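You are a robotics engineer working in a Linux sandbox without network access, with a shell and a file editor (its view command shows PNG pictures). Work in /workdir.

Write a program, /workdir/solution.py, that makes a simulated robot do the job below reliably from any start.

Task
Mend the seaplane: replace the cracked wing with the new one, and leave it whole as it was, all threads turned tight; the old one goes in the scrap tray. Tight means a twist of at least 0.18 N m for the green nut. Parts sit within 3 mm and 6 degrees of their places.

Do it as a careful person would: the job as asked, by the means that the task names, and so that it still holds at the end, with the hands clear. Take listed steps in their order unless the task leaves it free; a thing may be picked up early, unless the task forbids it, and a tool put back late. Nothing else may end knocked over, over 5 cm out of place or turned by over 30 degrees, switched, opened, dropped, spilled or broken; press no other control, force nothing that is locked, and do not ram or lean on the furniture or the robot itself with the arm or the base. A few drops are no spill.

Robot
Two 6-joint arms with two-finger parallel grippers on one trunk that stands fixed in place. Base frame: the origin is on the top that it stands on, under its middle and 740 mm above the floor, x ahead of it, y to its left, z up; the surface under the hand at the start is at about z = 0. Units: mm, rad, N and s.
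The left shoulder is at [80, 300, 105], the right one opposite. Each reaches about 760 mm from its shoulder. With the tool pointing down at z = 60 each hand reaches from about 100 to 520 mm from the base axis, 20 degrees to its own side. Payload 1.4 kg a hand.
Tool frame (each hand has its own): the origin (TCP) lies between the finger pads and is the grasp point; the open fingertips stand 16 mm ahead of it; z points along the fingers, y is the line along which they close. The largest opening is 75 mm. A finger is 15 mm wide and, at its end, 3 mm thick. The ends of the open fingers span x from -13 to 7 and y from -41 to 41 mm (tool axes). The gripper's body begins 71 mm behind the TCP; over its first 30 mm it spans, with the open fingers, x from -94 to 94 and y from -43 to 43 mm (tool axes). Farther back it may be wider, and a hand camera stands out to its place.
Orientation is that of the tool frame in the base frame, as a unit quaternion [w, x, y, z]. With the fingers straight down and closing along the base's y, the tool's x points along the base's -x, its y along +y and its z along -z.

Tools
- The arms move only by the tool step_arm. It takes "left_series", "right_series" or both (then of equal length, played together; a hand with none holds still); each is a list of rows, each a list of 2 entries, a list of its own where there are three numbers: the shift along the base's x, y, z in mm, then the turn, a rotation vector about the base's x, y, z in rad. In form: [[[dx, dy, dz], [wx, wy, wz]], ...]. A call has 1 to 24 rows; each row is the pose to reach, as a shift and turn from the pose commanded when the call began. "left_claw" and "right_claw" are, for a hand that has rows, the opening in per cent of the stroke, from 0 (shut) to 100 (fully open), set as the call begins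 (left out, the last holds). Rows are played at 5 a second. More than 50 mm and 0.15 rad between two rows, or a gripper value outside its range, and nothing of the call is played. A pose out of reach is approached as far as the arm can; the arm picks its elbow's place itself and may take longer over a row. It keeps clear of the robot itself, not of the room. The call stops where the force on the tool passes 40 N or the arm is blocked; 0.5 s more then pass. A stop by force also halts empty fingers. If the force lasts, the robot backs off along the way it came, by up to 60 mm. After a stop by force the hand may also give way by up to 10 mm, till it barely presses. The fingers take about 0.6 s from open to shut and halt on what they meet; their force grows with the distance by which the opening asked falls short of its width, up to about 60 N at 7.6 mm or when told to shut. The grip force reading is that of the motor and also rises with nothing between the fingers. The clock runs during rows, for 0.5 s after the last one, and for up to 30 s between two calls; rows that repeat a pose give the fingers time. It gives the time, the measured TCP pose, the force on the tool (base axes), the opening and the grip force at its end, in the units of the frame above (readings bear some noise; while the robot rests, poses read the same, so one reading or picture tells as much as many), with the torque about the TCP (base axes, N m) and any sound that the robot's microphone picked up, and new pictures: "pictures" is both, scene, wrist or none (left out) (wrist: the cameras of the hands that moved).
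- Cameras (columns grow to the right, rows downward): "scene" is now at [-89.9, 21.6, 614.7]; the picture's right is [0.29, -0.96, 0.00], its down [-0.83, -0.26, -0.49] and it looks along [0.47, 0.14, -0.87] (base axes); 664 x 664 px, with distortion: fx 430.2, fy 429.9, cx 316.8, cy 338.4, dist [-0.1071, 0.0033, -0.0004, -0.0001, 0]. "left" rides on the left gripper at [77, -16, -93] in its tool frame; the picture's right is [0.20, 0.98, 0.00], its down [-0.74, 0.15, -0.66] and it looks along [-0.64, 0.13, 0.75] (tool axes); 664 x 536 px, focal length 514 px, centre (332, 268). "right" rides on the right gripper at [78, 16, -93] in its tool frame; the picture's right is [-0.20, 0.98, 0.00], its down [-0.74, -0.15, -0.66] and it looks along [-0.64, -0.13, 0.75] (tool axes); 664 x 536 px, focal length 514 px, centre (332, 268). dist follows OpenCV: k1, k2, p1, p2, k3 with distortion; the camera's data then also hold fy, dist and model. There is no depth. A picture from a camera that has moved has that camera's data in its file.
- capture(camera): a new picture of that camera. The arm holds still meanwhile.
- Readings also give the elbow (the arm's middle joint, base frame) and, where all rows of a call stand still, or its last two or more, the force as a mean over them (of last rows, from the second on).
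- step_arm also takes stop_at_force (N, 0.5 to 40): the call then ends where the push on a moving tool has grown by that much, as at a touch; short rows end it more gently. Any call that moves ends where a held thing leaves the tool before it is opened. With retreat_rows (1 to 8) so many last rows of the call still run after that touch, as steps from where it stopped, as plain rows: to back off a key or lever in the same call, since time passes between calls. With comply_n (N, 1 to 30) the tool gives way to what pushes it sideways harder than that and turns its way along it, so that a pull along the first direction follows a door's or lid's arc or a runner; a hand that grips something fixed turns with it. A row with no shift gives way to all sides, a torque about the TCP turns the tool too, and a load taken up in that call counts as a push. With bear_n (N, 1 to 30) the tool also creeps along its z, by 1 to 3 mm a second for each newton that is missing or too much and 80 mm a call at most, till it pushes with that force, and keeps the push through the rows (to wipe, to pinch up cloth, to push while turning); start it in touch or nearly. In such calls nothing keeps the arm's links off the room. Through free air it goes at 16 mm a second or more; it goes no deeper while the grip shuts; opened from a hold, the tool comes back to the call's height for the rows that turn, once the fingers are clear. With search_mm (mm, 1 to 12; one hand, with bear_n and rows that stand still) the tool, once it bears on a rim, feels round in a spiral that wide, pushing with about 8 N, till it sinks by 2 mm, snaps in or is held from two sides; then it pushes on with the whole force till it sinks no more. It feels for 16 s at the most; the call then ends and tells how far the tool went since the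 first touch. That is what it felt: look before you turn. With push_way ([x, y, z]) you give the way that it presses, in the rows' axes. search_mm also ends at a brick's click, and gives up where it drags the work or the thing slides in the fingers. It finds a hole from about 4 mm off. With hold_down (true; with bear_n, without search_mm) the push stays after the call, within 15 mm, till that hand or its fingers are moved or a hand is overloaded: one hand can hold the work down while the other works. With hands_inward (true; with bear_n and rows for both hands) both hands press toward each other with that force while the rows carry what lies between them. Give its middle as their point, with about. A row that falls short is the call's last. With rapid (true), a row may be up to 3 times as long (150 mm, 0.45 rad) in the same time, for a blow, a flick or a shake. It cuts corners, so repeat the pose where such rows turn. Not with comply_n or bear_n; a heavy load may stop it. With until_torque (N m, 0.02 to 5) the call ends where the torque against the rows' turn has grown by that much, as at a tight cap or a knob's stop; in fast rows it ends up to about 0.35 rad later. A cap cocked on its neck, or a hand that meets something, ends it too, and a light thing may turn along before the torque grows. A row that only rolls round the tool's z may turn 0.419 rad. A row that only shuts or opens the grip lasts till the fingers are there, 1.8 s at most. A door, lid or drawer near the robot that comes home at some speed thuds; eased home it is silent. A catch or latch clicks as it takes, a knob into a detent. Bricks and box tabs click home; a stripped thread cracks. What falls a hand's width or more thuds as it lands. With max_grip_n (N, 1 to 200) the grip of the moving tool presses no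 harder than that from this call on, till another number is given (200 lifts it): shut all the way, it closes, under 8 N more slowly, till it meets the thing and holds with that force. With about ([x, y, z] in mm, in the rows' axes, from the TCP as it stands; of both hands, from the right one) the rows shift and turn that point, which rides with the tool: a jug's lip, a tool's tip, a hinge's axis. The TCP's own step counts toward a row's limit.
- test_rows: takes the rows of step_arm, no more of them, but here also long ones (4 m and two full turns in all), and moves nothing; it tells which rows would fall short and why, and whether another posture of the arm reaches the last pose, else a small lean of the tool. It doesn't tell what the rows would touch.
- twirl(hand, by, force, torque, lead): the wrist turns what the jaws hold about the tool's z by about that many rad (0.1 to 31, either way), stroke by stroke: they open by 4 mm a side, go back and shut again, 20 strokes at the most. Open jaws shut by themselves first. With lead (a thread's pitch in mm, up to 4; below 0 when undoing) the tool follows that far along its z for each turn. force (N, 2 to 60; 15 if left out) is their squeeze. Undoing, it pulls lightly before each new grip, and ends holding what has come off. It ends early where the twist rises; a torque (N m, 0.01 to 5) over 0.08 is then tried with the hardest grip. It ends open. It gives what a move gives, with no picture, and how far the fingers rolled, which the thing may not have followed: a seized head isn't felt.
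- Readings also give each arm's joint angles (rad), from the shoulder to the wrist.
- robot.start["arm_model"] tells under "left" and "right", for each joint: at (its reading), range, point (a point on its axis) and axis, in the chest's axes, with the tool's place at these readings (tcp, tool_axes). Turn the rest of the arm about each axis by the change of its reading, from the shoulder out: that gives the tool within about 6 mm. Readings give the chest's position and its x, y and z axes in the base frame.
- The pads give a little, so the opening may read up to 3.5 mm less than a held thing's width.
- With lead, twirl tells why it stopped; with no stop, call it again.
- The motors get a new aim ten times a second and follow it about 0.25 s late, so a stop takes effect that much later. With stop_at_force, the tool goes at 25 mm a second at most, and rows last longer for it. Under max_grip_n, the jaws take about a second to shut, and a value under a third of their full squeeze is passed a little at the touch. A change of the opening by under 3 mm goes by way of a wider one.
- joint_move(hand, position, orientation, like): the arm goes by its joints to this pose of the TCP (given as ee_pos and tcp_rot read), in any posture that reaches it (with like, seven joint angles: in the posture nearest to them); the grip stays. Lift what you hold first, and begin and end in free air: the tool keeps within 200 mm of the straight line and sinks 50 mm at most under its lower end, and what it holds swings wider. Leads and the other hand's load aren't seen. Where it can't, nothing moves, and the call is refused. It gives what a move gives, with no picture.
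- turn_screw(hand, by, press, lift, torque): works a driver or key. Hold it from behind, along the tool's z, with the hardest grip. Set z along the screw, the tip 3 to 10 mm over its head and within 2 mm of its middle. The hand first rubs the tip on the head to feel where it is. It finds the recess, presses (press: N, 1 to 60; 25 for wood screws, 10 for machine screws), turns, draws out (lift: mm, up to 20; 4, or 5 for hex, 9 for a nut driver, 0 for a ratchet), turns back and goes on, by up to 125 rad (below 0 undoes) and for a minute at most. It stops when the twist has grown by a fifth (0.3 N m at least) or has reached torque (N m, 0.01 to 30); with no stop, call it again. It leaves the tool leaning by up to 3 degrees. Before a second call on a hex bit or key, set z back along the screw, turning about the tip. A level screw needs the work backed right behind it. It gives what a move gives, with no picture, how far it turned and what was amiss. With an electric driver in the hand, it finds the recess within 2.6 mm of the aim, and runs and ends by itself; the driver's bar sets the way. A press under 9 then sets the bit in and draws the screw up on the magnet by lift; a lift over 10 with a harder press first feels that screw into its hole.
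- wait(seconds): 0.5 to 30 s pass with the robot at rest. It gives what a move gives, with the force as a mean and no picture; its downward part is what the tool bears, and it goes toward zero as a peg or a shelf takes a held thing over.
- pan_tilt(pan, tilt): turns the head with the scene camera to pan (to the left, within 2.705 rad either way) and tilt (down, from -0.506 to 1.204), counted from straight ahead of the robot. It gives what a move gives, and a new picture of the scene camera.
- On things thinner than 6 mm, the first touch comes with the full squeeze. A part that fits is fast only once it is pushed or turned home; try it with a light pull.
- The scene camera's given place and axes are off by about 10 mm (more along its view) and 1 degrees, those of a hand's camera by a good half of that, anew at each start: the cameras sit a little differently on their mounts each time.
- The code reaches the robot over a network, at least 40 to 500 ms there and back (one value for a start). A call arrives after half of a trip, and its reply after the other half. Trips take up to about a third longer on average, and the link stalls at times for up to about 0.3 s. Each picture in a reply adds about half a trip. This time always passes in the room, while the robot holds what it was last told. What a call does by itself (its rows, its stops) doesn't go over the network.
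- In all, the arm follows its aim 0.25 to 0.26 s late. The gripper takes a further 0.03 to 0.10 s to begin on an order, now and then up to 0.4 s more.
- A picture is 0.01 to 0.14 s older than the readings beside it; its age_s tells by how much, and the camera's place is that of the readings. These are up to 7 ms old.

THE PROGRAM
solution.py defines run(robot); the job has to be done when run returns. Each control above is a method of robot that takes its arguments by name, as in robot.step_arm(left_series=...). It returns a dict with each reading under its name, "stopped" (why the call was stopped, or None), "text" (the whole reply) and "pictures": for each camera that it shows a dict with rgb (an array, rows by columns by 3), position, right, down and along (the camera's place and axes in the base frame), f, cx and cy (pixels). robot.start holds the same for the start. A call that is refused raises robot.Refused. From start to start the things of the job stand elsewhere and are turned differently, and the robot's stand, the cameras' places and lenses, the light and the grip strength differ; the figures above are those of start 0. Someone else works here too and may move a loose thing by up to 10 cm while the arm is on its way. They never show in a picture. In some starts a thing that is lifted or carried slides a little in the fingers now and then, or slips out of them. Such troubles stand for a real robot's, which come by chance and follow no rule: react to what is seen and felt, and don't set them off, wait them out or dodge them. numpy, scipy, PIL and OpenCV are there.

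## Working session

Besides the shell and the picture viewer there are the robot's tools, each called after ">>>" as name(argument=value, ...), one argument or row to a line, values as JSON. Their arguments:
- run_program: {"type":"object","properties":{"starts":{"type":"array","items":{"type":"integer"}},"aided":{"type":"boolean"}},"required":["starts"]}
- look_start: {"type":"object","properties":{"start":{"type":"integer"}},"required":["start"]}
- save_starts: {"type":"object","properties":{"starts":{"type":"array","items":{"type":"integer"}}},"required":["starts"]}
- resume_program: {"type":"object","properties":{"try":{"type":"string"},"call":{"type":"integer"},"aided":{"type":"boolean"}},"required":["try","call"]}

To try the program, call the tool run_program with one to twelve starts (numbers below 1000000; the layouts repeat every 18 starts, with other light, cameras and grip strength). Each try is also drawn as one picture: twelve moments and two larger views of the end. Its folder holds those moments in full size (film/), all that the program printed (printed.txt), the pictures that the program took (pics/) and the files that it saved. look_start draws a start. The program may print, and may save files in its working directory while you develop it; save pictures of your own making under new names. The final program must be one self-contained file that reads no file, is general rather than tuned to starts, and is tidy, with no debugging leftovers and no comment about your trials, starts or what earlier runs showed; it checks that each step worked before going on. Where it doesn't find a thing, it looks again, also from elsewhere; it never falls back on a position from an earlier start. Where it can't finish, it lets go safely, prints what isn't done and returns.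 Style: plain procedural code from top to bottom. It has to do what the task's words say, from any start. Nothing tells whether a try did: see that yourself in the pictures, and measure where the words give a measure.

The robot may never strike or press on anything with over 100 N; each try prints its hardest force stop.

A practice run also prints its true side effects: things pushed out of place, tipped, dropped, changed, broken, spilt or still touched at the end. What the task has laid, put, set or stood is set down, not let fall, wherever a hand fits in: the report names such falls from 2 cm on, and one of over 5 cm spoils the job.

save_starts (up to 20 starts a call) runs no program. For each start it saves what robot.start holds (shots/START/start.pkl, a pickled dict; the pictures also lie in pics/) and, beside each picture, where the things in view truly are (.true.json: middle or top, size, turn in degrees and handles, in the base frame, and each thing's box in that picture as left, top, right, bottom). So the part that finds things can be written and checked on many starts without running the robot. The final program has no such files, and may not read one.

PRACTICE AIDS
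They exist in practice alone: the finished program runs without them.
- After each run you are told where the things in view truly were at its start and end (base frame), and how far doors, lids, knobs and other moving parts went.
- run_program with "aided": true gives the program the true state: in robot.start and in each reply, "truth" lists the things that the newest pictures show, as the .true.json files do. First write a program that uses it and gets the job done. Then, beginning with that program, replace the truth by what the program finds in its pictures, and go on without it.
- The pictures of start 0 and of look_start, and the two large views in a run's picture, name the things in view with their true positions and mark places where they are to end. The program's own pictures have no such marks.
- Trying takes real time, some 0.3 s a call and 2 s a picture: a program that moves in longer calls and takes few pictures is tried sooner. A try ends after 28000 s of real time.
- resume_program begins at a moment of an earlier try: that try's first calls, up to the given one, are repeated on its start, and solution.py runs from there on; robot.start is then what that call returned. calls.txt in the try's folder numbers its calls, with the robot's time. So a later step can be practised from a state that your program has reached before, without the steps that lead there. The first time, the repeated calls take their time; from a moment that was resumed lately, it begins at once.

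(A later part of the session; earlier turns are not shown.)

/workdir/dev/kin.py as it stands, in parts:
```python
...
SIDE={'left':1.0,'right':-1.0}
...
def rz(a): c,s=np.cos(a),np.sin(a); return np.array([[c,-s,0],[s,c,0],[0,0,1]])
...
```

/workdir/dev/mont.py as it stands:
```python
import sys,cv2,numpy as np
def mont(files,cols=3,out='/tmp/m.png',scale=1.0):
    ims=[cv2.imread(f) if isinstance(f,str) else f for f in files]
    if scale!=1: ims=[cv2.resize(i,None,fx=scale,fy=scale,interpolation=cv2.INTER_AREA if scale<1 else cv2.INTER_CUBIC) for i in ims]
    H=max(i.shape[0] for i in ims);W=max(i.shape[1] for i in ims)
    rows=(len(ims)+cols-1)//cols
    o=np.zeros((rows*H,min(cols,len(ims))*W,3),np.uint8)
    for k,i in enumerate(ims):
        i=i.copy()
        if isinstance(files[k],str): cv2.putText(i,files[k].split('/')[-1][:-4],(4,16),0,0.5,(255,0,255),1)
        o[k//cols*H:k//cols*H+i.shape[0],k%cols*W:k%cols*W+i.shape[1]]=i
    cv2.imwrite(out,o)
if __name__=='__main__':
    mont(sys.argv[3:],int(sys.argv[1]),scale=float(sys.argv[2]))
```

>>> run_program(
  starts=[0,1,8,17],
  aided=true,
)

```text
start 0: the program ran to its end; ended at 176 s after 66 calls; force stops 0; side effects: none; picture: runs/004_start0/film.png
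truly, at the start (base frame, mm): seaplane body middle [259.0, 82.0, 70.0], turned -70.0 degrees; new wing middle [385.0, 329.0, 19.0], turned 33.0 degrees; cabin block middle [228.0, 71.0, 100.0], turned -70.0 degrees; yellow wing middle [228.0, 71.0, 123.0], turned -70.0 degrees; green nut middle [217.0, 102.0, 136.0], turned -70.0 degrees; green nut middle [239.0, 40.0, 136.0], turned -70.0 degrees; cracked wing middle [228.0, 71.0, 77.0], turned -70.0 degrees; scrap top [355.0, -120.0, 4.0], turned -90.0 degrees; wing rest middle [385.0, 329.0, 7.0], turned -57.0 degrees; scrap tray middle [355.0, -120.0, 14.0], turned -90.0 degrees; seaplane leaflet middle [645.0, 175.0, 133.0], turned -87.0 degrees
truly, at the end (base frame, mm): seaplane body middle [259.0, 82.0, 70.0], turned -70.0 degrees; new wing middle [385.0, 329.0, 19.0], turned 33.0 degrees; cabin block middle [228.0, 71.0, 100.0], turned -70.0 degrees; yellow wing middle [228.0, 71.0, 123.0], turned -70.0 degrees; green nut middle [217.0, 102.0, 136.0], turned -70.0 degrees; green nut middle [239.0, 40.0, 136.0], turned -70.0 degrees; cracked wing middle [228.0, 71.0, 77.0], turned -70.0 degrees; scrap top [355.0, -120.0, 4.0], turned -90.0 degrees; wing rest middle [385.0, 329.0, 7.0], turned -57.0 degrees; scrap tray middle [355.0, -120.0, 14.0], turned -90.0 degrees; seaplane leaflet middle [645.0, 175.0, 133.0], turned -87.0 degrees
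0.4  0.  -0.2] [0.19 0.45 0.17] F [0.3, -0.1, 0.6] None
34 right err [-0.3  -0.35 -0.68] [ 0.94 -0.7  -0.4 ] F [-0.6, -0.9, -0.3] None
35 right err [-1.87  2.3  -0.55] [-0.79  0.37  0.42] F [0.9, 0.5, 1.2] None
36 right err [ 0.84 -2.67  1.86] [0.26 0.63 0.11] F [-0.2, -0.8, -0.5] None
37 right err [ 1.61  0.29 -1.  ] [-0.4  -0.01  0.05] F [0.2, -0.6, -0.5] None
38 right err [-2.86 -1.03 -0.32] [ 0.12  0.14 -0.16] F [-0.5, -0.8, -0.9] None
39 right err [ 1.95  2.23 -1.82] [-0.29 -0.5   0.36] F [0.6, 0.5, -0.7] None
40 right err [-0.96 -1.8   1.6 ] [-0.29 -0.25 -0.11] F [-0.7, -0.4, -1.0] None
41 right err [2.17 0.88 0.89] [ 0.22  0.07 -0.38] F [0.7, 0.8, 0.9] None
42 right err [-0.32  0.29 -0.22] [ 0.82  0.68 -0.07] F [-0.1, -0.7, 0.3] None
43 right err [-0.43  0.25 -1.03] [-0.55 -0.6   0.13] F [0.1, 1.1, 1.7] None
44 right err [ 0.01 -0.21  1.47] [-0.12  0.04 -0.18] F [0.8, 0.6, 0.3] None
45 right err [ 0.5  -0.23  0.14] [ 0.42 -0.76 -0.09] F [-0.3, -1.7, -1.6] None
46 right err [ 1.62  0.01 -0.88] [-1.01  0.09 -0.58] F [1.3, 1.8, 0.4] None
47 right err [-1.23 -0.38  1.16] [ 0.12 -0.54  0.19] F [1.5, 3.2, 2.8] None
48 right err [-1.63 -0.15  0.07] [ 0.1   0.78 -0.3 ] F [1.2, 0.5, 0.4] None
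49 right err [ 1.3   2.76 -1.53] [0.35 0.21 0.25] F [0.0, 1.1, 0.4] None
50 right err [ 0.77 -3.15  0.45] [-1.01 -0.05  0.22] F [-0.5, 2.3, 1.8] None
51 right err [-1.05  0.98  0.23] [ 0.86 -0.44 -0.29] F [-0.9, -1.6, -1.3] None
52 right err [ 0.14  0.43 -0.16] [-0.5   0.02  0.34] F [0.7, 2.7, 2.2] None
53 right err [-1.11 -1.12 -0.51] [0.68 0.08 0.16] F [-0.1, -0.6, -1.9] None
54 right err [0.31 0.73 0.62] [-0.65  0.41  0.26] F [1.1, 1.0, 1.8] None
55 right err [-0.74  0.15 -0.88] [ 0.02  0.76 -0.27] F [0.3, 0.7, 0.6] None
56 right err [ 2.4  -0.36  1.8 ] [ 0.28 -0.36 -0.26] F [-3.0, -3.8, -3.3] None
57 right err [-0.37  2.33 -1.87] [-0.21  0.67  0.03] F [0.2, 0.1, 0.2] None
58 right err [-1.1  -0.77  0.  ] [-0.43 -0.3   0.53] F [0.5, 1.8, 1.4] None
59 right err [-1.95  0.26  2.65] [ 0.32 -0.19  0.14] F [0.1, 2.4, 1.4] None
60 right err [ 1.7  -1.8  -2.25] [-0.66  0.21 -0.07] F [2.6, 3.0, 2.1] None
61 right err [ 1.26 -1.16 -0.05] [-0.03  0.61 -0.54] F [1.0, 0.5, 1.3] None
62 right err [0.14 2.49 1.51] [ 0.51 -0.37  0.1 ] F [0.2, 0.8, 0.6] None
63 right err [-0.83 -1.62  1.03] [ 0.31 -0.24  0.83] F [-2.1, -3.2, -2.2] None
64 right err [ 1.4  0.  -3.9] [-1.12  0.34 -0.83] F [-0.5, -3.2, -3.6] None
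65 right err [-3.8 -1.2  3.1] [ 0.1 -0.6  0.5] F [-2.1, -0.6, -3.4] None

start 1: the program ran to its end; ended at 178 s after 66 calls; force stops 0; side effects: none; picture: runs/004_start1/film.png
truly, at the start (base frame, mm): seaplane body middle [213.0, -7.0, 70.0], turned -91.0 degrees; new wing middle [233.0, 191.0, 19.0], turned 5.0 degrees; cabin block middle [180.0, -6.0, 100.0], turned -91.0 degrees; yellow wing middle [180.0, -6.0, 123.0], turned -91.0 degrees; green nut middle [181.0, 27.0, 136.0], turned -91.0 degrees; green nut middle [179.0, -39.0, 136.0], turned -91.0 degrees; cracked wing middle [180.0, -6.0, 77.0], turned -91.0 degrees; scrap top [355.0, -220.0, 4.0], turned -90.0 degrees; scrap tray middle [355.0, -220.0, 14.0], turned -90.0 degrees; wing rest middle [233.0, 191.0, 7.0], turned -85.0 degrees; seaplane leaflet middle [663.0, -27.0, 133.0], turned -90.0 degrees
truly, at the end (base frame, mm): seaplane body middle [213.0, -7.0, 70.0], turned -91.0 degrees; new wing middle [233.0, 191.0, 19.0], turned 5.0 degrees; cabin block middle [180.0, -6.0, 100.0], turned -91.0 degrees; yellow wing middle [180.0, -6.0, 123.0], turned -91.0 degrees; green nut middle [181.0, 27.0, 136.0], turned -91.0 degrees; green nut middle [179.0, -39.0, 136.0], turned -91.0 degrees; cracked wing middle [180.0, -6.0, 77.0], turned -91.0 degrees; scrap top [355.0, -220.0, 4.0], turned -90.0 degrees; scrap tray middle [355.0, -220.0, 14.0], turned -90.0 degrees; wing rest middle [233.0, 191.0, 7.0], turned -85.0 degrees; seaplane leaflet middle [663.0, -27.0, 133.0], turned -90.0 degrees

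33 right err [ 0.6 -0.8  0.2] [0.3  0.34 0.2 ] F [3.2, 0.0, 2.7] None
34 right err [ 0.01 -1.64 -1.08] [ 0.2  -0.36 -0.51] F [-0.3, -0.5, -0.6] None
35 right err [-1.08  2.2   0.6 ] [ 0.34 -0.22  0.58] F [0.4, 0.0, -0.8] None
36 right err [-0.68 -0.01  0.42] [-0.24  0.56 -0.19] F [0.1, 0.8, 0.9] None
37 right err [ 1.19  0.22 -0.16] [ 0.48  0.4  -0.21] F [0.5, -0.6, -0.6] None
38 right err [-1.47  1.6  -0.72] [-0.25  0.02  0.56] F [0.8, 1.3, 0.6] None
39 right err [ 1.28 -0.93 -0.68] [-0.36 -0.33 -0.34] F [-0.4, 0.3, 0.8] None
40 right err [0.51 0.93 1.15] [ 0.19 -0.42  0.06] F [-0.6, 0.4, -0.2] None
41 right err [-0.21 -2.94  0.63] [ 0.51  0.46 -0.5 ] F [-1.4, -1.8, -3.5] None
42 right err [ 0.33  3.26 -0.2 ] [ 0.47  0.16 -0.08] F [-0.3, 0.7, 0.0] None
43 right err [-0.2  -2.13 -0.67] [-0.43  0.04  0.82] F [0.3, 0.3, -0.3] None
44 right err [-1.19  0.31  0.07] [ 0.35 -0.05 -0.13] F [0.7, 0.2, -0.3] None
45 right err [-0.46  0.23 -0.32] [-0.16 -0.02  0.08] F [-0.7, -1.0, -1.2] None
46 right err [1.74 0.13 0.95] [ 0.01 -0.34 -0.32] F [-1.3, -0.9, -0.2] None
47 right err [-1.25  1.86 -1.09] [0.25 0.79 0.42] F [0.1, 0.8, 0.3] None
48 right err [ 0.15 -2.29  0.77] [ 0.66  0.16 -0.34] F [0.1, -0.5, -0.8] None
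49 right err [ 1.21  0.33 -0.25] [-0.06 -0.43  0.6 ] F [-1.3, 0.9, -0.6] None
50 right err [ 1.76  0.15 -0.52] [-0.61  0.3  -0.68] F [0.2, 0.5, 0.5] None
51 right err [-3.17  0.09  0.7 ] [-0.03 -0.5   0.39] F [-0.2, 0.6, -0.2] None
52 right err [0.24 0.03 0.01] [ 0.79  0.13 -0.1 ] F [0.7, 0.3, 0.8] None
53 right err [1.42 0.34 0.05] [-0.23 -0.32 -0.5 ] F [0.8, 0.7, 1.2] None
54 right err [-0.6 -1.3  0.7] [0.27 0.23 0.15] F [-0.6, 1.1, -0.3] None
55 right err [-0.16  0.84 -0.41] [ 0.09 -0.13  0.01] F [-0.9, 1.2, 1.4] None
56 right err [-0.59 -2.61 -1.32] [-0.47 -0.08  0.31] F [0.2, -0.6, -1.1] None
57 right err [0.84 1.88 0.12] [-0.22 -0.54 -0.17] F [0.8, 1.1, 1.9] None
58 right err [0.45 0.14 1.33] [-0.13  0.55 -0.14] F [-1.2, -0.8, -1.2] None
59 right err [-0.29  1.35  0.73] [0.22 0.32 0.27] F [0.1, -0.3, 1.1] None
60 right err [ 0.93 -2.27 -0.88] [0.24 0.03 0.09] F [0.3, 0.0, -2.1] None
61 right err [0.41 1.53 0.46] [-0.53 -0.44 -0.12] F [0.6, -1.6, -1.2] None
62 right err [-1.07  1.47 -1.8 ] [-0.37  0.04 -0.16] F [-0.2, 0.2, 0.6] None
63 right err [ 0.45 -1.34  0.07] [-0.49 -0.26  0.53] F [0.8, 1.1, 0.7] None
64 right err [ 0.9 -0.1 -0.1] [-0.4   0.72 -0.51] F [1.3, 2.8, 2.5] None
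65 right err [-3.2  1.8 -1.8] [0.29 0.09 1.14] F [-0.1, 1.5, -0.5] None

start 8: the program ran to its end; ended at 152 s after 66 calls; force stops 0; side effects: none; picture: runs/004_start8/film.png
truly, at the start (base frame, mm): seaplane body middle [279.0, -62.0, 70.0], turned -116.0 degrees; new wing middle [223.0, 144.0, 19.0], turned 6.0 degrees; cabin block middle [249.0, -47.0, 100.0], turned -116.0 degrees; yellow wing middle [249.0, -47.0, 123.0], turned -116.0 degrees; green nut middle [264.0, -18.0, 136.0], turned -116.0 degrees; green nut middle [234.0, -77.0, 136.0], turned -116.0 degrees; cracked wing middle [249.0, -47.0, 77.0], turned -116.0 degrees; scrap top [355.0, -270.0, 4.0], turned -90.0 degrees; scrap tray middle [355.0, -270.0, 14.0], turned -90.0 degrees; wing rest middle [223.0, 144.0, 7.0], turned -84.0 degrees; seaplane leaflet middle [615.0, 67.0, 133.0], turned -82.0 degrees
truly, at the end (base frame, mm): seaplane body middle [279.0, -62.0, 70.0], turned -116.0 degrees; new wing middle [223.0, 144.0, 19.0], turned 6.0 degrees; cabin block middle [249.0, -47.0, 100.0], turned -116.0 degrees; yellow wing middle [249.0, -47.0, 123.0], turned -116.0 degrees; green nut middle [264.0, -18.0, 136.0], turned -116.0 degrees; green nut middle [234.0, -77.0, 136.0], turned -116.0 degrees; cracked wing middle [249.0, -47.0, 77.0], turned -116.0 degrees; scrap top [355.0, -270.0, 4.0], turned -90.0 degrees; scrap tray middle [355.0, -270.0, 14.0], turned -90.0 degrees; wing rest middle [223.0, 144.0, 7.0], turned -84.0 degrees; seaplane leaflet middle [615.0, 67.0, 133.0], turned -82.0 degrees
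-0.9  0.1 -3.5] [0.02 0.2  0.36] F [2.4, -0.7, 2.4] None
34 right err [ 0.61 -1.21  3.67] [-0.05  0.05 -0.43] F [0.5, -0.7, -1.4] None
35 right err [ 0.08  0.61 -0.92] [ 0.52  0.35 -0.36] F [-0.3, -0.5, -0.5] None
36 right err [0.52 0.13 0.4 ] [-0.61  0.22  0.21] F [0.1, 0.7, 0.8] None
37 right err [ 0.08  0.15 -0.21] [-0.67 -0.39  0.23] F [0.4, 1.4, 0.6] None
38 right err [0.45 0.26 1.71] [ 0.77  0.17 -0.22] F [0.3, 0.5, 1.4] None
39 right err [-0.88 -3.46 -1.05] [-0.46  0.22  0.03] F [0.2, -1.1, 0.1] None
40 right err [ 2.01  2.35 -0.47] [ 0.65 -0.26 -0.54] F [-2.7, -1.6, -3.3] None
41 right err [-2.19 -0.49 -0.36] [-0.5   0.48  0.48] F [0.3, -2.1, -1.8] None
42 right err [ 0.46  0.71 -0.5 ] [-0.78  0.02  0.35] F [0.8, -0.7, 0.0] None
43 right err [1.23 1.2  2.15] [ 0.81 -0.46 -0.79] F [-0.1, 0.5, 0.7] None
44 right err [-1.65 -0.73 -1.74] [-0.5   0.77  0.5 ] F [0.4, 1.0, 0.1] None
45 right err [ 1.52 -0.56  0.18] [-0.36 -0.68 -0.45] F [0.0, -0.4, -1.5] None
46 right err [-1.88  0.71 -0.47] [0.56 0.06 0.2 ] F [-1.0, -0.4, -1.5] None
47 right err [ 1.39 -0.11  0.55] [-0.2   0.31 -0.49] F [1.2, 1.2, 0.7] None
48 right err [ 1.43 -1.05 -0.54] [-0.47 -0.71  0.23] F [-0.3, 1.0, -0.6] None
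49 right err [-1.5  -0.28  1.16] [0.2  0.02 0.01] F [-1.4, -0.8, 0.0] None
50 right err [-1.33  1.7  -0.29] [-0.07 -0.29 -0.17] F [1.0, 3.3, 1.9] None
51 right err [ 0.36 -0.29  0.81] [-0.19 -0.14  0.54] F [-0.3, 0.6, 1.0] None
52 right err [ 1.17 -0.11 -0.41] [ 0.37 -0.94 -0.21] F [-0.1, -0.2, -0.1] None
53 right err [-1.26  0.63 -0.06] [-0.74  0.49 -0.74] F [0.8, 0.9, 0.8] None
54 right err [-2.02  0.06  0.08] [ 0.03 -0.61  0.64] F [-0.5, 1.2, 1.0] None
55 right err [ 2.7  -2.42 -0.59] [-0.2  -0.24 -0.89] F [-0.5, -2.1, -2.0] None
56 right err [-0.42  4.24  0.62] [0.52 0.02 0.81] F [0.2, 0.6, -0.1] None
57 right err [-1.41 -2.93 -1.34] [ 0.01 -0.07 -0.73] F [-0.4, -0.8, -0.5] None
58 right err [0.96 0.32 1.64] [0.37 0.12 0.1 ] F [-1.7, -3.3, -2.8] None
59 right err [0.9  0.92 0.03] [-0.1   0.18  0.39] F [-0.4, -0.2, 0.4] None
60 right err [-1.15 -0.92  0.56] [ 0.04 -0.42 -0.24] F [-0.9, -0.1, -2.5] None
61 right err [ 1.17  0.32 -0.93] [-0.38  0.04  0.62] F [0.2, 1.1, 0.9] None
62 right err [-1.03 -1.18 -2.19] [ 0.45  0.58 -0.28] F [0.3, -0.9, -0.5] None
63 right err [0.28 1.1  0.4 ] [ 0.4  -0.27  0.28] F [-3.1, -1.8, -3.5] None
64 right err [-0.9 -0.2 -1.4] [-0.82  0.34  0.19] F [0.0, 0.0, -0.6] None
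65 right err [0.2 0.8 3. ] [ 0.36 -0.74 -0.02] F [-1.7, 0.8, -2.2] None

start 17: the program ran to its end; ended at 143 s after 66 calls; force stops 0; side effects: none; picture: runs/004_start17/film.png
truly, at the start (base frame, mm): seaplane body middle [242.0, 20.0, 70.0], turned -126.0 degrees; new wing middle [325.0, 260.0, 19.0], turned 18.0 degrees; cabin block middle [215.0, 39.0, 100.0], turned -126.0 degrees; yellow wing middle [215.0, 39.0, 123.0], turned -126.0 degrees; green nut middle [235.0, 66.0, 136.0], turned -126.0 degrees; green nut middle [196.0, 13.0, 136.0], turned -126.0 degrees; cracked wing middle [215.0, 39.0, 77.0], turned -126.0 degrees; scrap top [355.0, -220.0, 4.0], turned -90.0 degrees; wing rest middle [325.0, 260.0, 7.0], turned -72.0 degrees; scrap tray middle [355.0, -220.0, 14.0], turned -90.0 degrees; seaplane leaflet middle [646.0, -28.0, 133.0], turned -92.0 degrees
truly, at the end (base frame, mm): seaplane body middle [242.0, 20.0, 70.0], turned -126.0 degrees; new wing middle [325.0, 260.0, 19.0], turned 18.0 degrees; cabin block middle [215.0, 39.0, 100.0], turned -126.0 degrees; yellow wing middle [215.0, 39.0, 123.0], turned -126.0 degrees; green nut middle [235.0, 66.0, 136.0], turned -126.0 degrees; green nut middle [196.0, 13.0, 136.0], turned -126.0 degrees; cracked wing middle [215.0, 39.0, 77.0], turned -126.0 degrees; scrap top [355.0, -220.0, 4.0], turned -90.0 degrees; wing rest middle [325.0, 260.0, 7.0], turned -72.0 degrees; scrap tray middle [355.0, -220.0, 14.0], turned -90.0 degrees; seaplane leaflet middle [646.0, -28.0, 133.0], turned -92.0 degrees
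 0.3] [0.05 0.45 0.25] F [2.7, 0.3, 2.6] None
34 right err [-5.09 -3.21  1.32] [-0.26 -0.69 -0.6 ] F [0.6, 0.4, -0.1] None
35 right err [ 2.    2.91 -0.86] [ 0.64 -0.25  0.67] F [-0.3, -0.6, -0.4] None
36 right err [-0.78 -0.73 -0.27] [-0.29  0.52 -0.78] F [1.2, 1.2, 0.4] None
37 right err [ 1.67 -1.77 -0.6 ] [ 0.03 -0.33 -0.19] F [0.4, -1.9, -2.4] None
38 right err [-0.6   2.87 -0.17] [0.33 0.02 0.23] F [-0.3, -0.9, -0.5] None
39 right err [ 0.25 -1.06 -2.17] [-0.46  0.08 -0.03] F [1.0, 2.1, 0.6] None
40 right err [ 0.3   1.44 -0.82] [-0.34 -0.54  0.12] F [0.7, -0.3, -1.6] None
41 right err [-0.84  0.04  2.57] [-0.01  0.47 -0.39] F [-0.9, 1.1, 1.3] None
42 right err [ 0.02 -2.29  1.06] [ 0.43 -0.04  0.1 ] F [0.0, -0.4, -0.7] None
43 right err [ 1.31  1.1  -2.54] [-0.51 -0.31  0.58] F [-0.5, -0.7, -1.1] None
44 right err [-0.2  -0.38  0.77] [-0.06  0.3  -0.58] F [-0.4, 1.3, 1.0] None
45 right err [-1.84  0.27  0.64] [-0.22  0.74 -0.01] F [0.9, 1.1, -0.3] None
46 right err [ 2.15 -2.13  0.7 ] [ 0.41 -0.38  0.02] F [-0.4, -2.9, -1.9] None
47 right err [-1.34  1.65 -0.28] [-0.05  0.49  0.49] F [-0.5, -2.1, -1.0] None
48 right err [0.88 0.36 0.33] [-0.85 -0.44  0.27] F [-0.5, -0.2, 0.3] None
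49 right err [ 0.02 -0.75 -1.15] [-0.51 -0.67 -0.44] F [0.4, 0.2, 0.9] None
50 right err [-2.22  0.93  1.88] [ 0.29  0.89 -0.56] F [0.3, 0.8, 0.6] None
51 right err [ 1.77 -0.56 -0.17] [-0.19 -0.7   0.79] F [0.7, 1.1, 0.2] None
52 right err [-1.28  0.5   0.81] [ 0.38  0.25 -0.84] F [0.2, -0.4, -0.6] None
53 right err [ 1.93  1.12 -1.54] [-0.93 -0.48  0.08] F [0.8, 1.0, 0.5] None
54 right err [-2.34 -0.12  1.6 ] [0.83 0.8  0.1 ] F [0.0, 0.0, -0.8] None
55 right err [ 0.96 -1.33 -2.42] [ 0.09 -0.1   0.04] F [1.2, 2.6, 1.1] None
56 right err [-1.91  0.49  1.15] [0.16 0.01 0.3 ] F [-0.8, -1.7, -1.5] None
57 right err [ 3.42 -1.68 -1.88] [-0.93 -0.42 -0.35] F [0.1, 0.3, 0.9] None
58 right err [-0.48  0.35  1.36] [ 0.21  0.3  -0.05] F [-2.3, -3.3, -3.2] None
59 right err [-1.8   1.05  0.42] [-0.54  0.34 -0.01] F [0.8, 0.3, -1.3] None
60 right err [ 2.55 -1.13  0.22] [-0.18 -0.48  0.37] F [0.5, 0.5, 0.3] None
61 right err [-2.44  0.98  0.78] [0.13 0.41 0.02] F [-0.8, 0.0, -0.1] None
62 right err [ 2.15 -0.87 -1.19] [ 0.56  0.11 -0.52] F [0.0, -0.7, -1.7] None
63 right err [-1.3   1.46 -1.54] [-0.09 -0.13  0.02] F [1.1, 2.1, 1.2] None
64 right err [0.8 0.9 0. ] [-0.61 -0.71  0.39] F [-2.0, -2.0, -2.2] None
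65 right err [-2.8  0.2  0.3] [ 0.14 -0.27 -0.08] F [-2.4, 0.0, -2.9] None
```

```bash
cd /workdir; python3 - <<'E'
import cv2,numpy as np,sys
sys.path.insert(0,'dev')
from mont import mont
a=cv2.imread('runs/002_start0/im007_left.png')
b=cv2.imread('runs/002_start0/im041_right.png')
c=cv2.imread('runs/002_start0/im008_left.png')
d=cv2.imread('shots/0/pics/000_left.png')
mont([a[70:230,220:420],b[0:160,330:530],c[0:160,400:600],d[120:280,400:600]],2,scale=4)
E
```

```text
(no output)
```

View /tmp/m.png

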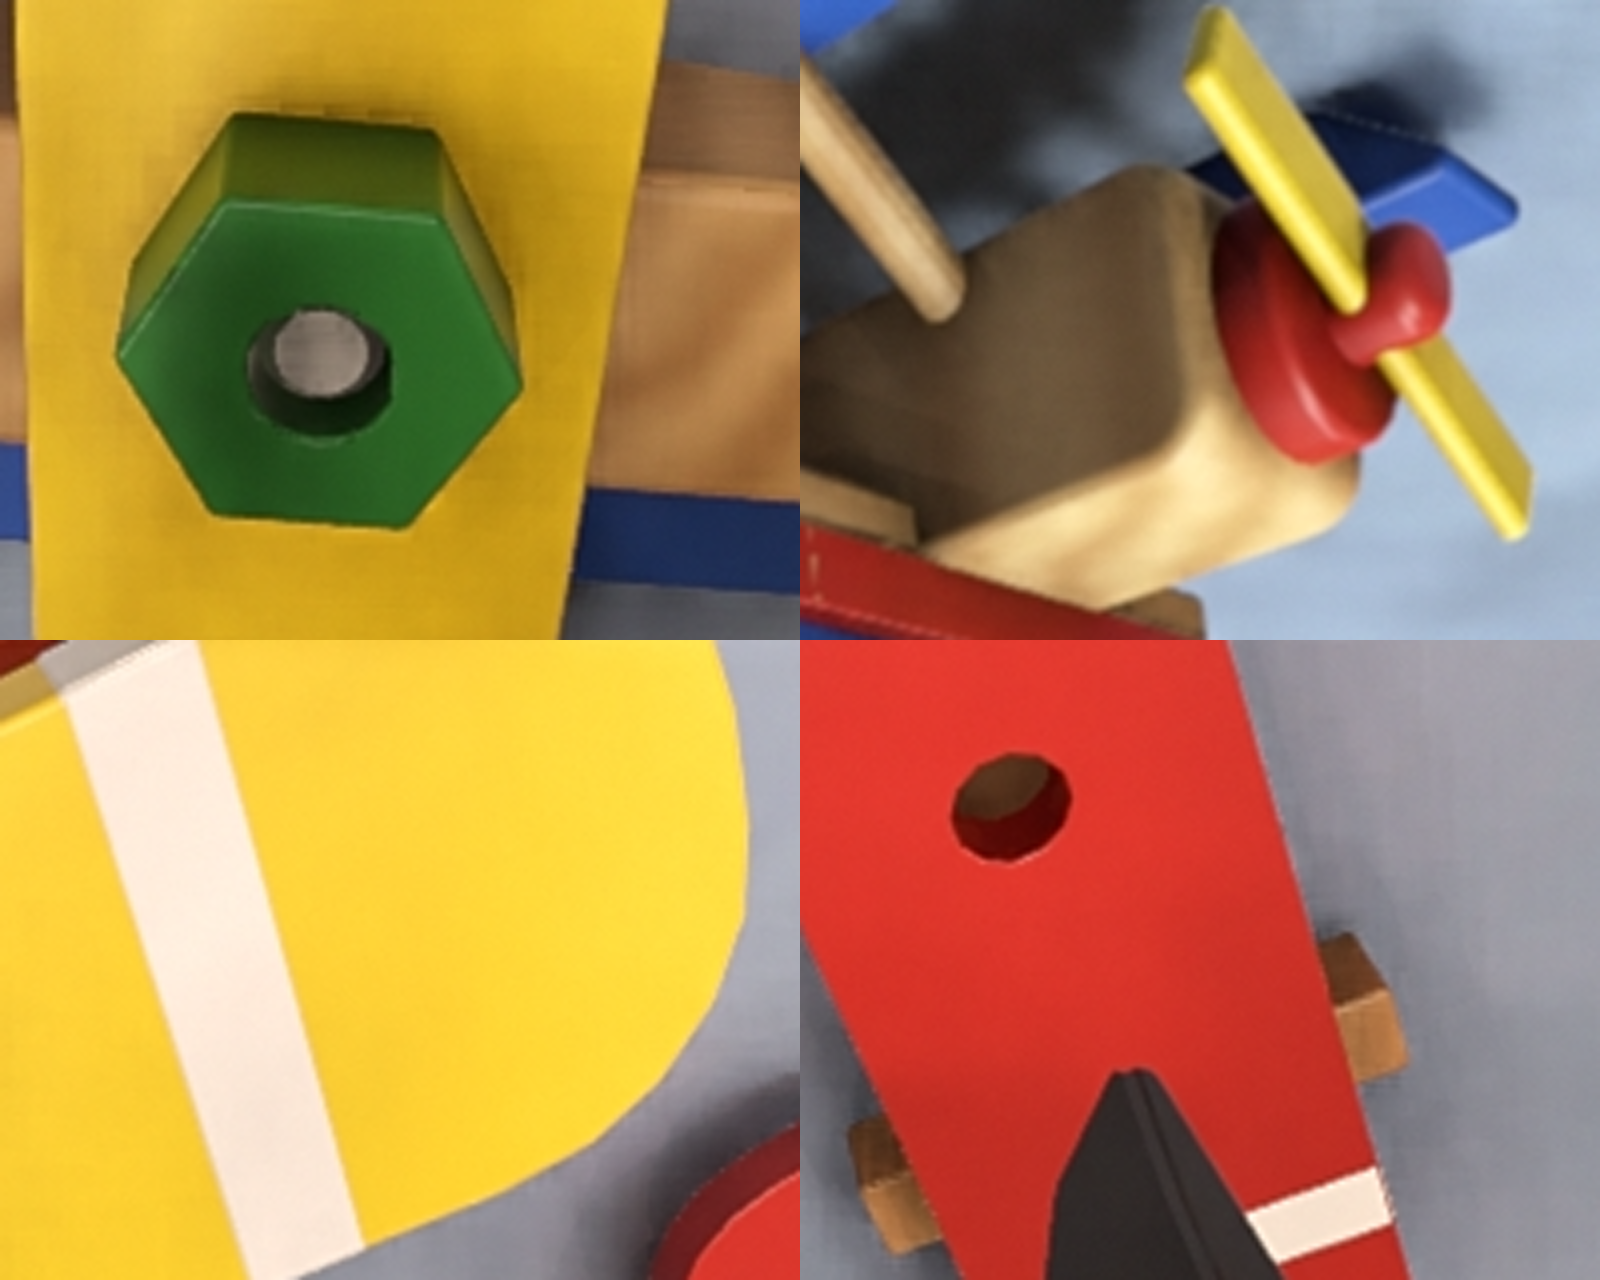

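```bash
cd /workdir; python3 - <<'E'
import cv2,numpy as np,glob
H=np.zeros((256,360))
fs=glob.glob('runs/004*/im*.png')[::2]+glob.glob('shots/*/pics/*scene.png')+glob.glob('shots/*/pics/*left.png')
for f in fs:
    im=cv2.imread(f);im=cv2.medianBlur(im,5)
    h=cv2.cvtColor(im.astype(np.float32)/255,cv2.COLOR_BGR2HSV)
    m=h[...,2]>0.22
    H+=np.histogram2d(h[...,1][m]*255,(h[...,0][m]+60)%360,bins=[256,360],range=[[0,256],[0,360]])[0]
v=np.log1p(H);v=(v/v.max()*255).astype(np.uint8)
v=cv2.applyColorMap(cv2.resize(v,None,fx=4,fy=3,interpolation=cv2.INTER_NEAREST),cv2.COLORMAP_INFERNO)
for x in range(0,360,20):
    cv2.putText(v,str(x-60),(x*4,760),0,0.45,(255,255,255),1);cv2.line(v,(x*4,0),(x*4,768),(70,70,70))
for y in range(0,10):
    cv2.putText(v,str(y/10),(0,int(y*76.8)+12),0,0.45,(255,255,255),1);cv2.line(v,(0,int(y*76.8)),(1440,int(y*76.8)),(70,70,70))
cv2.imwrite('/tmp/m.png',v)
E
```

```text
(no output)
```

View /tmp/m.png

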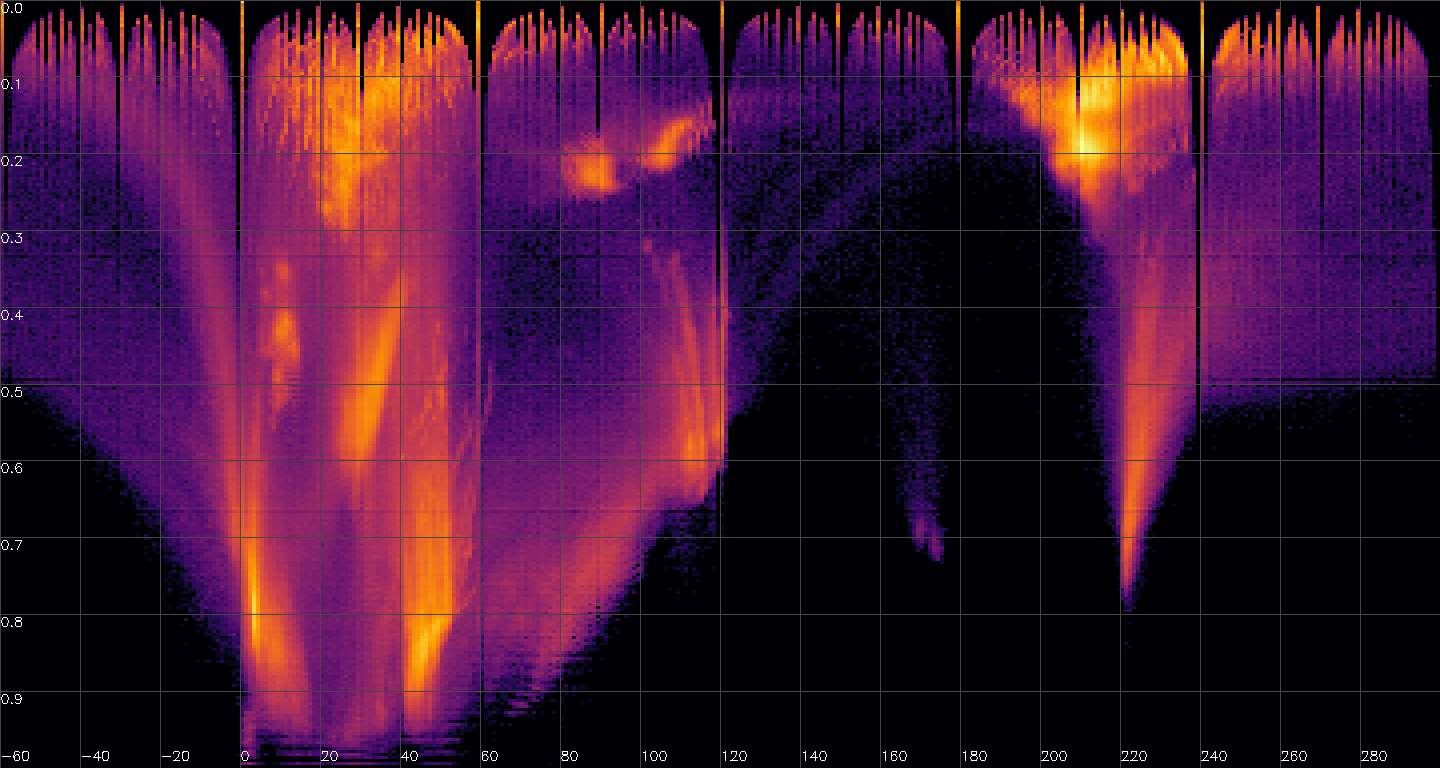

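```bash
cd /workdir/dev; cat > vis.py <<'E'
import numpy as np, cv2
from scipy.spatial import ConvexHull
from scipy.spatial.transform import Rotation as Rot
from kin import *
RED,YELLOW,GREEN,BLUE,WOOD,DARK,STEEL,FACE=range(8)
def ramp(x,a,b): return np.clip((x-a)/(b-a),0,1)
def frame(R=np.eye(3),p=(0,0,0)):
    T=np.eye(4);T[:3,:3]=R;T[:3,3]=p;return T
def inv(T): return frame(T[:3,:3].T,-T[:3,:3].T@T[:3,3])
def apply(T,P): return np.asarray(P,float)@T[:3,:3].T+T[:3,3]
def twist(v): return frame(Rot.from_rotvec(v[3:]).as_matrix(),v[:3])
def untwist(T): return np.r_[T[:3,3],Rot.from_matrix(T[:3,:3]).as_rotvec()]
def unit(v): return v/np.maximum(np.linalg.norm(v,axis=-1,keepdims=True),1e-9)
def make_view(pic):
    rgb=np.asarray(pic['rgb'],np.float32)/255
    h,s,v=cv2.split(cv2.cvtColor(cv2.GaussianBlur(rgb,(0,0),0.6),cv2.COLOR_RGB2HSV))
    h=(h+60)%360-60;lit=ramp(v,.07,.14)
    paint=[ramp(h,-25,-14)*ramp(h,22,17)*ramp(s,.45,.58)*lit,
           ramp(h,36,41)*ramp(h,67,61)*ramp(s,.42,.54)*ramp(v,.2,.3),
           ramp(h,59,66)*ramp(h,150,135)*ramp(s,.28,.38)*lit,
           ramp(h,208,215)*ramp(h,262,245)*ramp(s,.29,.38)*lit,
           ramp(h,16,21)*ramp(h,44,40)*ramp(s,.28,.35)*ramp(s,.8,.7)*ramp(v,.18,.26),
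           ramp(v,.40,.28)*ramp(s*v,.16,.10),
           ramp(s,.3,.2)*ramp(v,.25,.35)]
    R=np.array([pic['right'],pic['down'],pic['along']],float).T
    u,_,vt=np.linalg.svd(R)
    return dict(rgb=rgb,paint=paint,T=frame(u@vt,pic['position']),f=np.array([pic['f'],pic.get('fy',pic['f'])]),c=np.array([pic['cx'],pic['cy']])-0.5,dist=np.array(pic.get('dist',np.zeros(5)),float))
def project(view,P):
    xy=P[...,:2]/np.maximum(P[...,2:],5)
    k1,k2,p1,p2,k3=view['dist']
    if k1:
        x,y=xy[...,0],xy[...,1];r=np.minimum(x*x+y*y,2.5);g=1+r*(k1+r*(k2+r*k3))
        xy=np.stack([x*g+2*p1*x*y+p2*(r+2*x*x),y*g+p1*(r+2*y*y)+2*p2*x*y],-1)
    return xy*view['f']+view['c']
def rays(view,uv):
    uv=np.asarray(uv,float).reshape(-1,2)
    d=np.c_[(uv-view['c'])/view['f'],np.ones(len(uv))]
    for _ in range(8 if view['dist'][0] else 0):
        d[:,:2]+=(uv-project(view,d*100))/view['f']
    return d
def solid(V,paint,round_=0.0,step=4.0,use=True):
    V=np.asarray(V,float);hull=ConvexHull(V);eq=hull.equations;rows=[]
    for a,(tri,near) in enumerate(zip(hull.simplices,hull.neighbors)):
        for k,b in enumerate(near):
            if use and b>a and eq[a,:3]@eq[b,:3]<0.9999:
                i,j=np.delete(tri,k);n=max(1,round(np.linalg.norm(V[i]-V[j])/step))
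                rows+=[[i,j,(m+.5)/n,*eq[a,:3],*eq[b,:3],*(eq[a,:3]+eq[b,:3])] for m in range(n)]
    planes=np.unique(eq.round(4),axis=0);planes[:,3]-=round_
    return dict(V=V,rows=np.array(rows).reshape(-1,12),planes=planes,paint=paint,round=round_)
def mark(V,paint,normal,outward,closed=False,step=4.0):
    V=np.asarray(V,float);rows=[];normal=np.array(normal,float)
    for i in range(len(V) if closed else len(V)-1):
        j=(i+1)%len(V);n=max(1,round(np.linalg.norm(V[i]-V[j])/step))
        out=unit(V.mean(0)-(V[i]+V[j])/2) if closed else outward
        rows+=[[i,j,(m+.5)/n,*normal,*-normal,*out] for m in range(n)]
    return dict(V=V,rows=np.array(rows),planes=None,paint=paint,round=0.0)
def model(pieces):
    cols=[];base=0
    for k,s in enumerate(pieces):
        r=s['rows'].copy();r[:,:2]+=base;base+=len(s['V'])
        cols.append(np.c_[r,np.tile([k,s['paint'],s['round'],s['planes'] is None],(len(r),1))])
    r=np.vstack(cols);V=np.vstack([s['V'] for s in pieces]);i,j=r[:,0].astype(int),r[:,1].astype(int)
    return dict(pieces=pieces,V=V,i=i,j=j,t=r[:,2:3],P=V[i]+(V[j]-V[i])*r[:,2:3],tangent=unit(V[j]-V[i]),n1=r[:,3:6],n2=r[:,6:9],out=r[:,9:12],piece=r[:,12].astype(int),paint=r[:,13].astype(int),round=r[:,14],flat=r[:,15]>0)
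def cast(world,D):
    """first solid along rays D (camera frame); world: list of (name, model, T camera<-part)"""
    depth=np.full(len(D),np.inf);paint=np.full(len(D),-1)
    for _,m,T in world:
        d=D@T[:3,:3];o=inv(T)[:3,3]
        for s in m['pieces']:
            if s['planes'] is None: continue
            den=d@s['planes'][:,:3].T;num=-(s['planes'][:,:3]@o+s['planes'][:,3])
            t=num/np.where(np.abs(den)<1e-9,1e-9,den)
            t0=np.where(den<=-1e-9,t,0).max(1);t1=np.where(den>-1e-9,t,np.inf).min(1)
            hit=(t0<t1)&(t0<depth);depth[hit]=t0[hit];paint[hit]=s['paint']
    return depth,paint
def outline(view,world,k,clear=2.5):
    name,m,T=world[k];eye=inv(T)[:3,3];v=unit(m['P']-eye)
    a,b=(m['n1']*v).sum(1),(m['n2']*v).sum(1)
    idx=np.nonzero(np.where(m['flat'],a<-0.15,a*b<0))[0]
    n=unit(np.cross(v[idx],m['tangent'][idx]));n*=np.sign((n*m['out'][idx]).sum(1))[:,None]
    P=m['P'][idx]+n*m['round'][idx,None];C=apply(T,P);uv=project(view,C)
    H,W=view['rgb'].shape[:2]
    ok=(C[:,2]>20)&(uv[:,0]>4)&(uv[:,0]<W-5)&(uv[:,1]>4)&(uv[:,1]<H-5)&(np.abs(C[:,:2]).max(1)<1.1*C[:,2])
    idx,n,P,C,uv=idx[ok],n[ok],P[ok],C[ok],uv[ok]
    nc=n@T[:3,:3].T;t2=unit(project(view,C+0.5*m['tangent'][idx]@T[:3,:3].T)-uv)
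    n2=np.c_[t2[:,1],-t2[:,0]];n2*=np.sign((n2*(project(view,C+0.5*nc)-uv)).sum(1))[:,None]
    e=nc*(clear*C[:,2:]/view['f'][0]);L=np.linalg.norm(C,axis=1)
    depth,paint=cast(world,unit(np.vstack([C-e,C+e])));N=len(C)
    want=m['paint'][idx];flat=m['flat'][idx]
    slack=3+4*np.linalg.norm(e,axis=1)
    ok=np.where(flat,(np.abs(depth[:N]-L)<slack)&(np.abs(depth[N:]-L)<slack),(paint[:N]==want)&(depth[:N]>L-12-slack)&(paint[N:]!=want)&(depth[N:]>L-slack))
    return dict(idx=idx[ok],P=P[ok],n3=n[ok],uv=uv[ok],n=n2[ok],paint=want[ok])
def along(img,uv,n,s):
    q=(uv[:,None,:]+n[:,None,:]*s[...,None]).astype(np.float32)
    return cv2.remap(img,q[...,0],q[...,1],cv2.INTER_LINEAR,borderMode=cv2.BORDER_REPLICATE)
def find_edges(view,o,reach):
    uv,n=o['uv'],o['n'];N=len(uv)
    if N==0: return np.zeros((0,2)),np.zeros(0,bool)
    s=np.arange(-reach-3,reach+4,dtype=float)[None];m=np.zeros((N,s.size))
    for c in np.unique(o['paint']):
        k=o['paint']==c
        if c==FACE:
            val=along(view['rgb'],uv[k],n[k],s).max(2)
            m[k]=ramp(val/np.maximum(np.percentile(val,80,axis=1)[:,None],.05),.55,.9)
        else: m[k]=along(view['paint'][c],uv[k],n[k],s)
    K=2*reach+1
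    score=(m[:,:K]+m[:,1:K+1]+m[:,2:K+2]-m[:,4:K+4]-m[:,5:K+5]-m[:,6:K+6])/3
    best=(score-0.25*np.abs(s[:,3:-3])/reach).argmax(1);ok=score[np.arange(N),best]>0.5
    at=(best-reach).astype(float);fine=np.arange(-3,3.1,0.5)[None]
    for _ in range(2):
        c=along(view['rgb'],uv,n,at[:,None]+fine)
        cin,cout=c[:,:3].mean(1),c[:,-3:].mean(1);d=cin-cout
        alpha=np.clip(((c[:,2:-2]-cout[:,None])*d[:,None]).sum(2)/np.maximum((d*d).sum(1),1e-4)[:,None],0,1)
        at=at+0.5*alpha.sum(1)-2.25
    ok&=(np.linalg.norm(d,axis=1)>0.08)&(np.abs(at-best+reach)<2.2)
    return uv+n*at[:,None],ok
def prism(xy,z0,z1): return [[x,y,z] for z in (z0,z1) for x,y in xy]
def ring(r,n,x=0,y=0,a0=0):
    a=a0+np.arange(n)*2*np.pi/n;return np.c_[x+r*np.cos(a),y+r*np.sin(a)]
def rounded(l,w,r,x=0,y=0,n=5):
    return np.array([[x+sx*(l/2-r)+r*np.cos(a),y+sy*(w/2-r)+r*np.sin(a)] for k,(sx,sy) in enumerate([(1,1),(-1,1),(-1,-1),(1,-1)]) for a in (k+np.linspace(0,1,n))*np.pi/2])
def box(x0,x1,y0,y1,z0,z1): return prism([[x0,y0],[x1,y0],[x1,y1],[x0,y1]],z0,z1)
E
cat > shapes.py <<'E'
from vis import *
PAR=dict(yl=240,ww=48,wr=20,ys0=76,ys1=84,rl=270,rs0=91,rs1=99,nut=15.5,hole=5.2,nhole=5,
 f0z=16,f0f=7,f0b=-5,f0t=2,f1z=-5,f1f=7,f1b=-15,f1t=6,f2z=-50,f2f=8,f2b=-40,f2t=22,f0o=7,f1o=7,f2o=8,f0y=0,f1y=0,f2y=0)
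def wing(l,paint,s0,s1,p):
    P=[solid(prism(rounded(l,p['ww'],p['wr']),-5,5),paint)]
    for s in (-1,1):
        P+=[mark([[s*s0,-22,5],[s*s0,22,5]],paint,[0,0,1],[s,0,0]),mark([[s*s1,-22,5],[s*s1,22,5]],paint,[0,0,1],[-s,0,0])]
    return model(P)
def nut(p): return model([solid(prism(ring(p['nut'],6,a0=np.pi/6),-8,8),GREEN,step=2.5)])
def finger(p,s):
    sec=[[[p[f'f{k}f'],s*p[f'f{k}y'],p[f'f{k}z']],[p[f'f{k}b'],s*p[f'f{k}y'],p[f'f{k}z']],[p[f'f{k}o'],s*p[f'f{k}t'],p[f'f{k}z']],[p[f'f{k}b']+1,s*(p[f'f{k}y']+1.5),p[f'f{k}z']]] for k in range(3)]
    return model([solid(sec[0]+sec[1],DARK,step=2),solid(sec[1]+sec[2],DARK,step=2)])
def build(p):
    return dict(yellow=wing(p['yl'],YELLOW,p['ys0'],p['ys1'],p),red=wing(p['rl'],RED,p['rs0'],p['rs1'],p),nut=nut(p),
      cabin=model([solid(box(-47,47,-21,21,-18,18),BLUE)]),fp=finger(p,1),fm=finger(p,-1))
E
cat > data.py <<'E'
from shapes import *
import pickle,glob,json
np.set_printoptions(precision=2,suppress=True,linewidth=170)
def quat(q): return Rot.from_quat([q[1],q[2],q[3],q[0]]).as_matrix()
def load_run(d):
    L=pickle.load(open(d+'/log.pkl','rb'));st=pickle.load(open(d+'/start.pkl','rb'));out=[]
    for i,(name,kw,r,pics) in enumerate(L):
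        for c,p in pics.items():
            if c!='scene': out.append(dict(run=d,i=i,hand=c,pic=p,file=f'{d}/im{i:03d}_{c}.png',r=r,truth=st['truth']))
    return out
def view_of(e):
    return make_view(dict(e['pic'],rgb=cv2.imread(e['file'])[:,:,::-1]))
def plane_true(truth):
    w=[t for t in truth if t['name']=='yellow wing'][0]
    n=[t['centre'][:2] for t in truth if t['name']=='green nut']
    return frame(rz(np.radians(w['yaw'])),[*((np.sum(n,0)+w['centre'][:2])/3),0])
def mount(h):
    s=SIDE[h];R=np.array([[.2027*s,.9792,0],[-.7388,.1527*s,-.6565],[-.6428,.1332*s,.7544]]).T
    u,_,vt=np.linalg.svd(R);return frame(u@vt,[77.6,-16*s,-93.7])
def at(x=0,y=0,z=0): return frame(p=[x,y,z])
def draw(view,world,ks=None,scale=1,reach=None):
    im=(view['rgb'][:,:,::-1]*255).astype(np.uint8).copy()
    im=cv2.resize(im,None,fx=scale,fy=scale,interpolation=cv2.INTER_CUBIC)
    for k in (range(len(world)) if ks is None else ks):
        o=outline(view,world,k)
        ok=find_edges(view,o,reach)[1] if reach else np.ones(len(o['uv']),bool)
        for u,g in zip(o['uv'],ok): cv2.circle(im,tuple(((u+.5)*scale*16-8).astype(int)),20,(255,255,0) if g else (255,0,255),-1,cv2.LINE_AA,4)
    return im
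def fit_pose(view,parts,T,others=(),reaches=(70,70,50,40,25,15,8,4,3,3)):
    """parts: list of (name,model,T root<-part); T camera<-root"""
    for reach in reaches:
        world=[(n,m,T@X) for n,m,X in parts]+list(others)
        P=[];U=[];N=[]
        for k,(n,m,X) in enumerate(parts):
            o=outline(view,world,k);u,ok=find_edges(view,o,reach)
            P.append(apply(X,o['P'][ok]));U.append(u[ok]);N.append(o['n'][ok])
        P,U,N=map(np.vstack,(P,U,N))
        if len(P)<10: return T,0,9
        for it in range(4):
            res=lambda v:((project(view,apply(T@twist(v),P))-U)*N).sum(1)
            r=res(np.zeros(6));J=np.array([(res(e*d)-r)/d for e,d in zip(np.eye(6),[.01]*3+[1e-4]*3)]).T
            w=1/(1+(r/max(.7,reach/4))**2)
            lam=np.diag([1,1,1,2e4,2e4,2e4])*(reach/10)**2*.3
            T=T@twist(-np.linalg.solve(J.T@(J*w[:,None])+lam,J.T@(w*r)))
    return T,len(P),np.median(np.abs(r))
E
cat > t1.py <<'E'
from data import *
from mont import mont
import time
M=build(PAR)
E=load_run('../runs/004_start0')
ims=[]
for e in E[::10]:
    v=view_of(e);w=e['r'][e['hand']+'_grip_width'];Tm=inv(mount(e['hand']))
    fing=[('fp',M['fp'],Tm@at(y=w/2)),('fm',M['fm'],Tm@at(y=-w/2))]
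    parts=[('yellow',M['yellow'],at(z=123)),('n1',M['nut'],at(-33,0,136)),('n2',M['nut'],at(33,0,136)),('cabin',M['cabin'],at(z=100)),('red',M['red'],at(z=77))]
    T0=inv(v['T'])@plane_true(e['truth']);t=time.time()
    T,n,r=fit_pose(v,parts,T0,fing)
    print(n,r,untwist(inv(T0@at(z=130))@T@at(z=130))*[1,1,1,57,57,57],time.time()-t)
    ims.append(draw(v,[(a,m,T@X) for a,m,X in parts]+fing,reach=3))
mont(ims)
E
python3 t1.py
```

```text
293 0.46423607327238775 [ 9.11 -2.55 11.3  -3.12 -4.59  3.93] 0.06638431549072266
162 0.6744470248578969 [ 3.79 -9.96  2.31 -2.1  -5.84  6.41] 0.0579686164855957
131 0.292897349452279 [11.55 -2.22  3.04 -1.05 -3.59  5.13] 0.04909491539001465
180 0.24581896933428088 [-2.78 -1.27 10.35 -1.6   3.07 -1.07] 0.056960105895996094
255 1.155541412397405 [ 2.76 -2.44 13.6  -0.5   3.44 -1.3 ] 0.06226348876953125
210 0.28000203745133756 [ 0.15 -1.78 10.43 -1.5   3.17 -1.29] 0.05810952186584473
```

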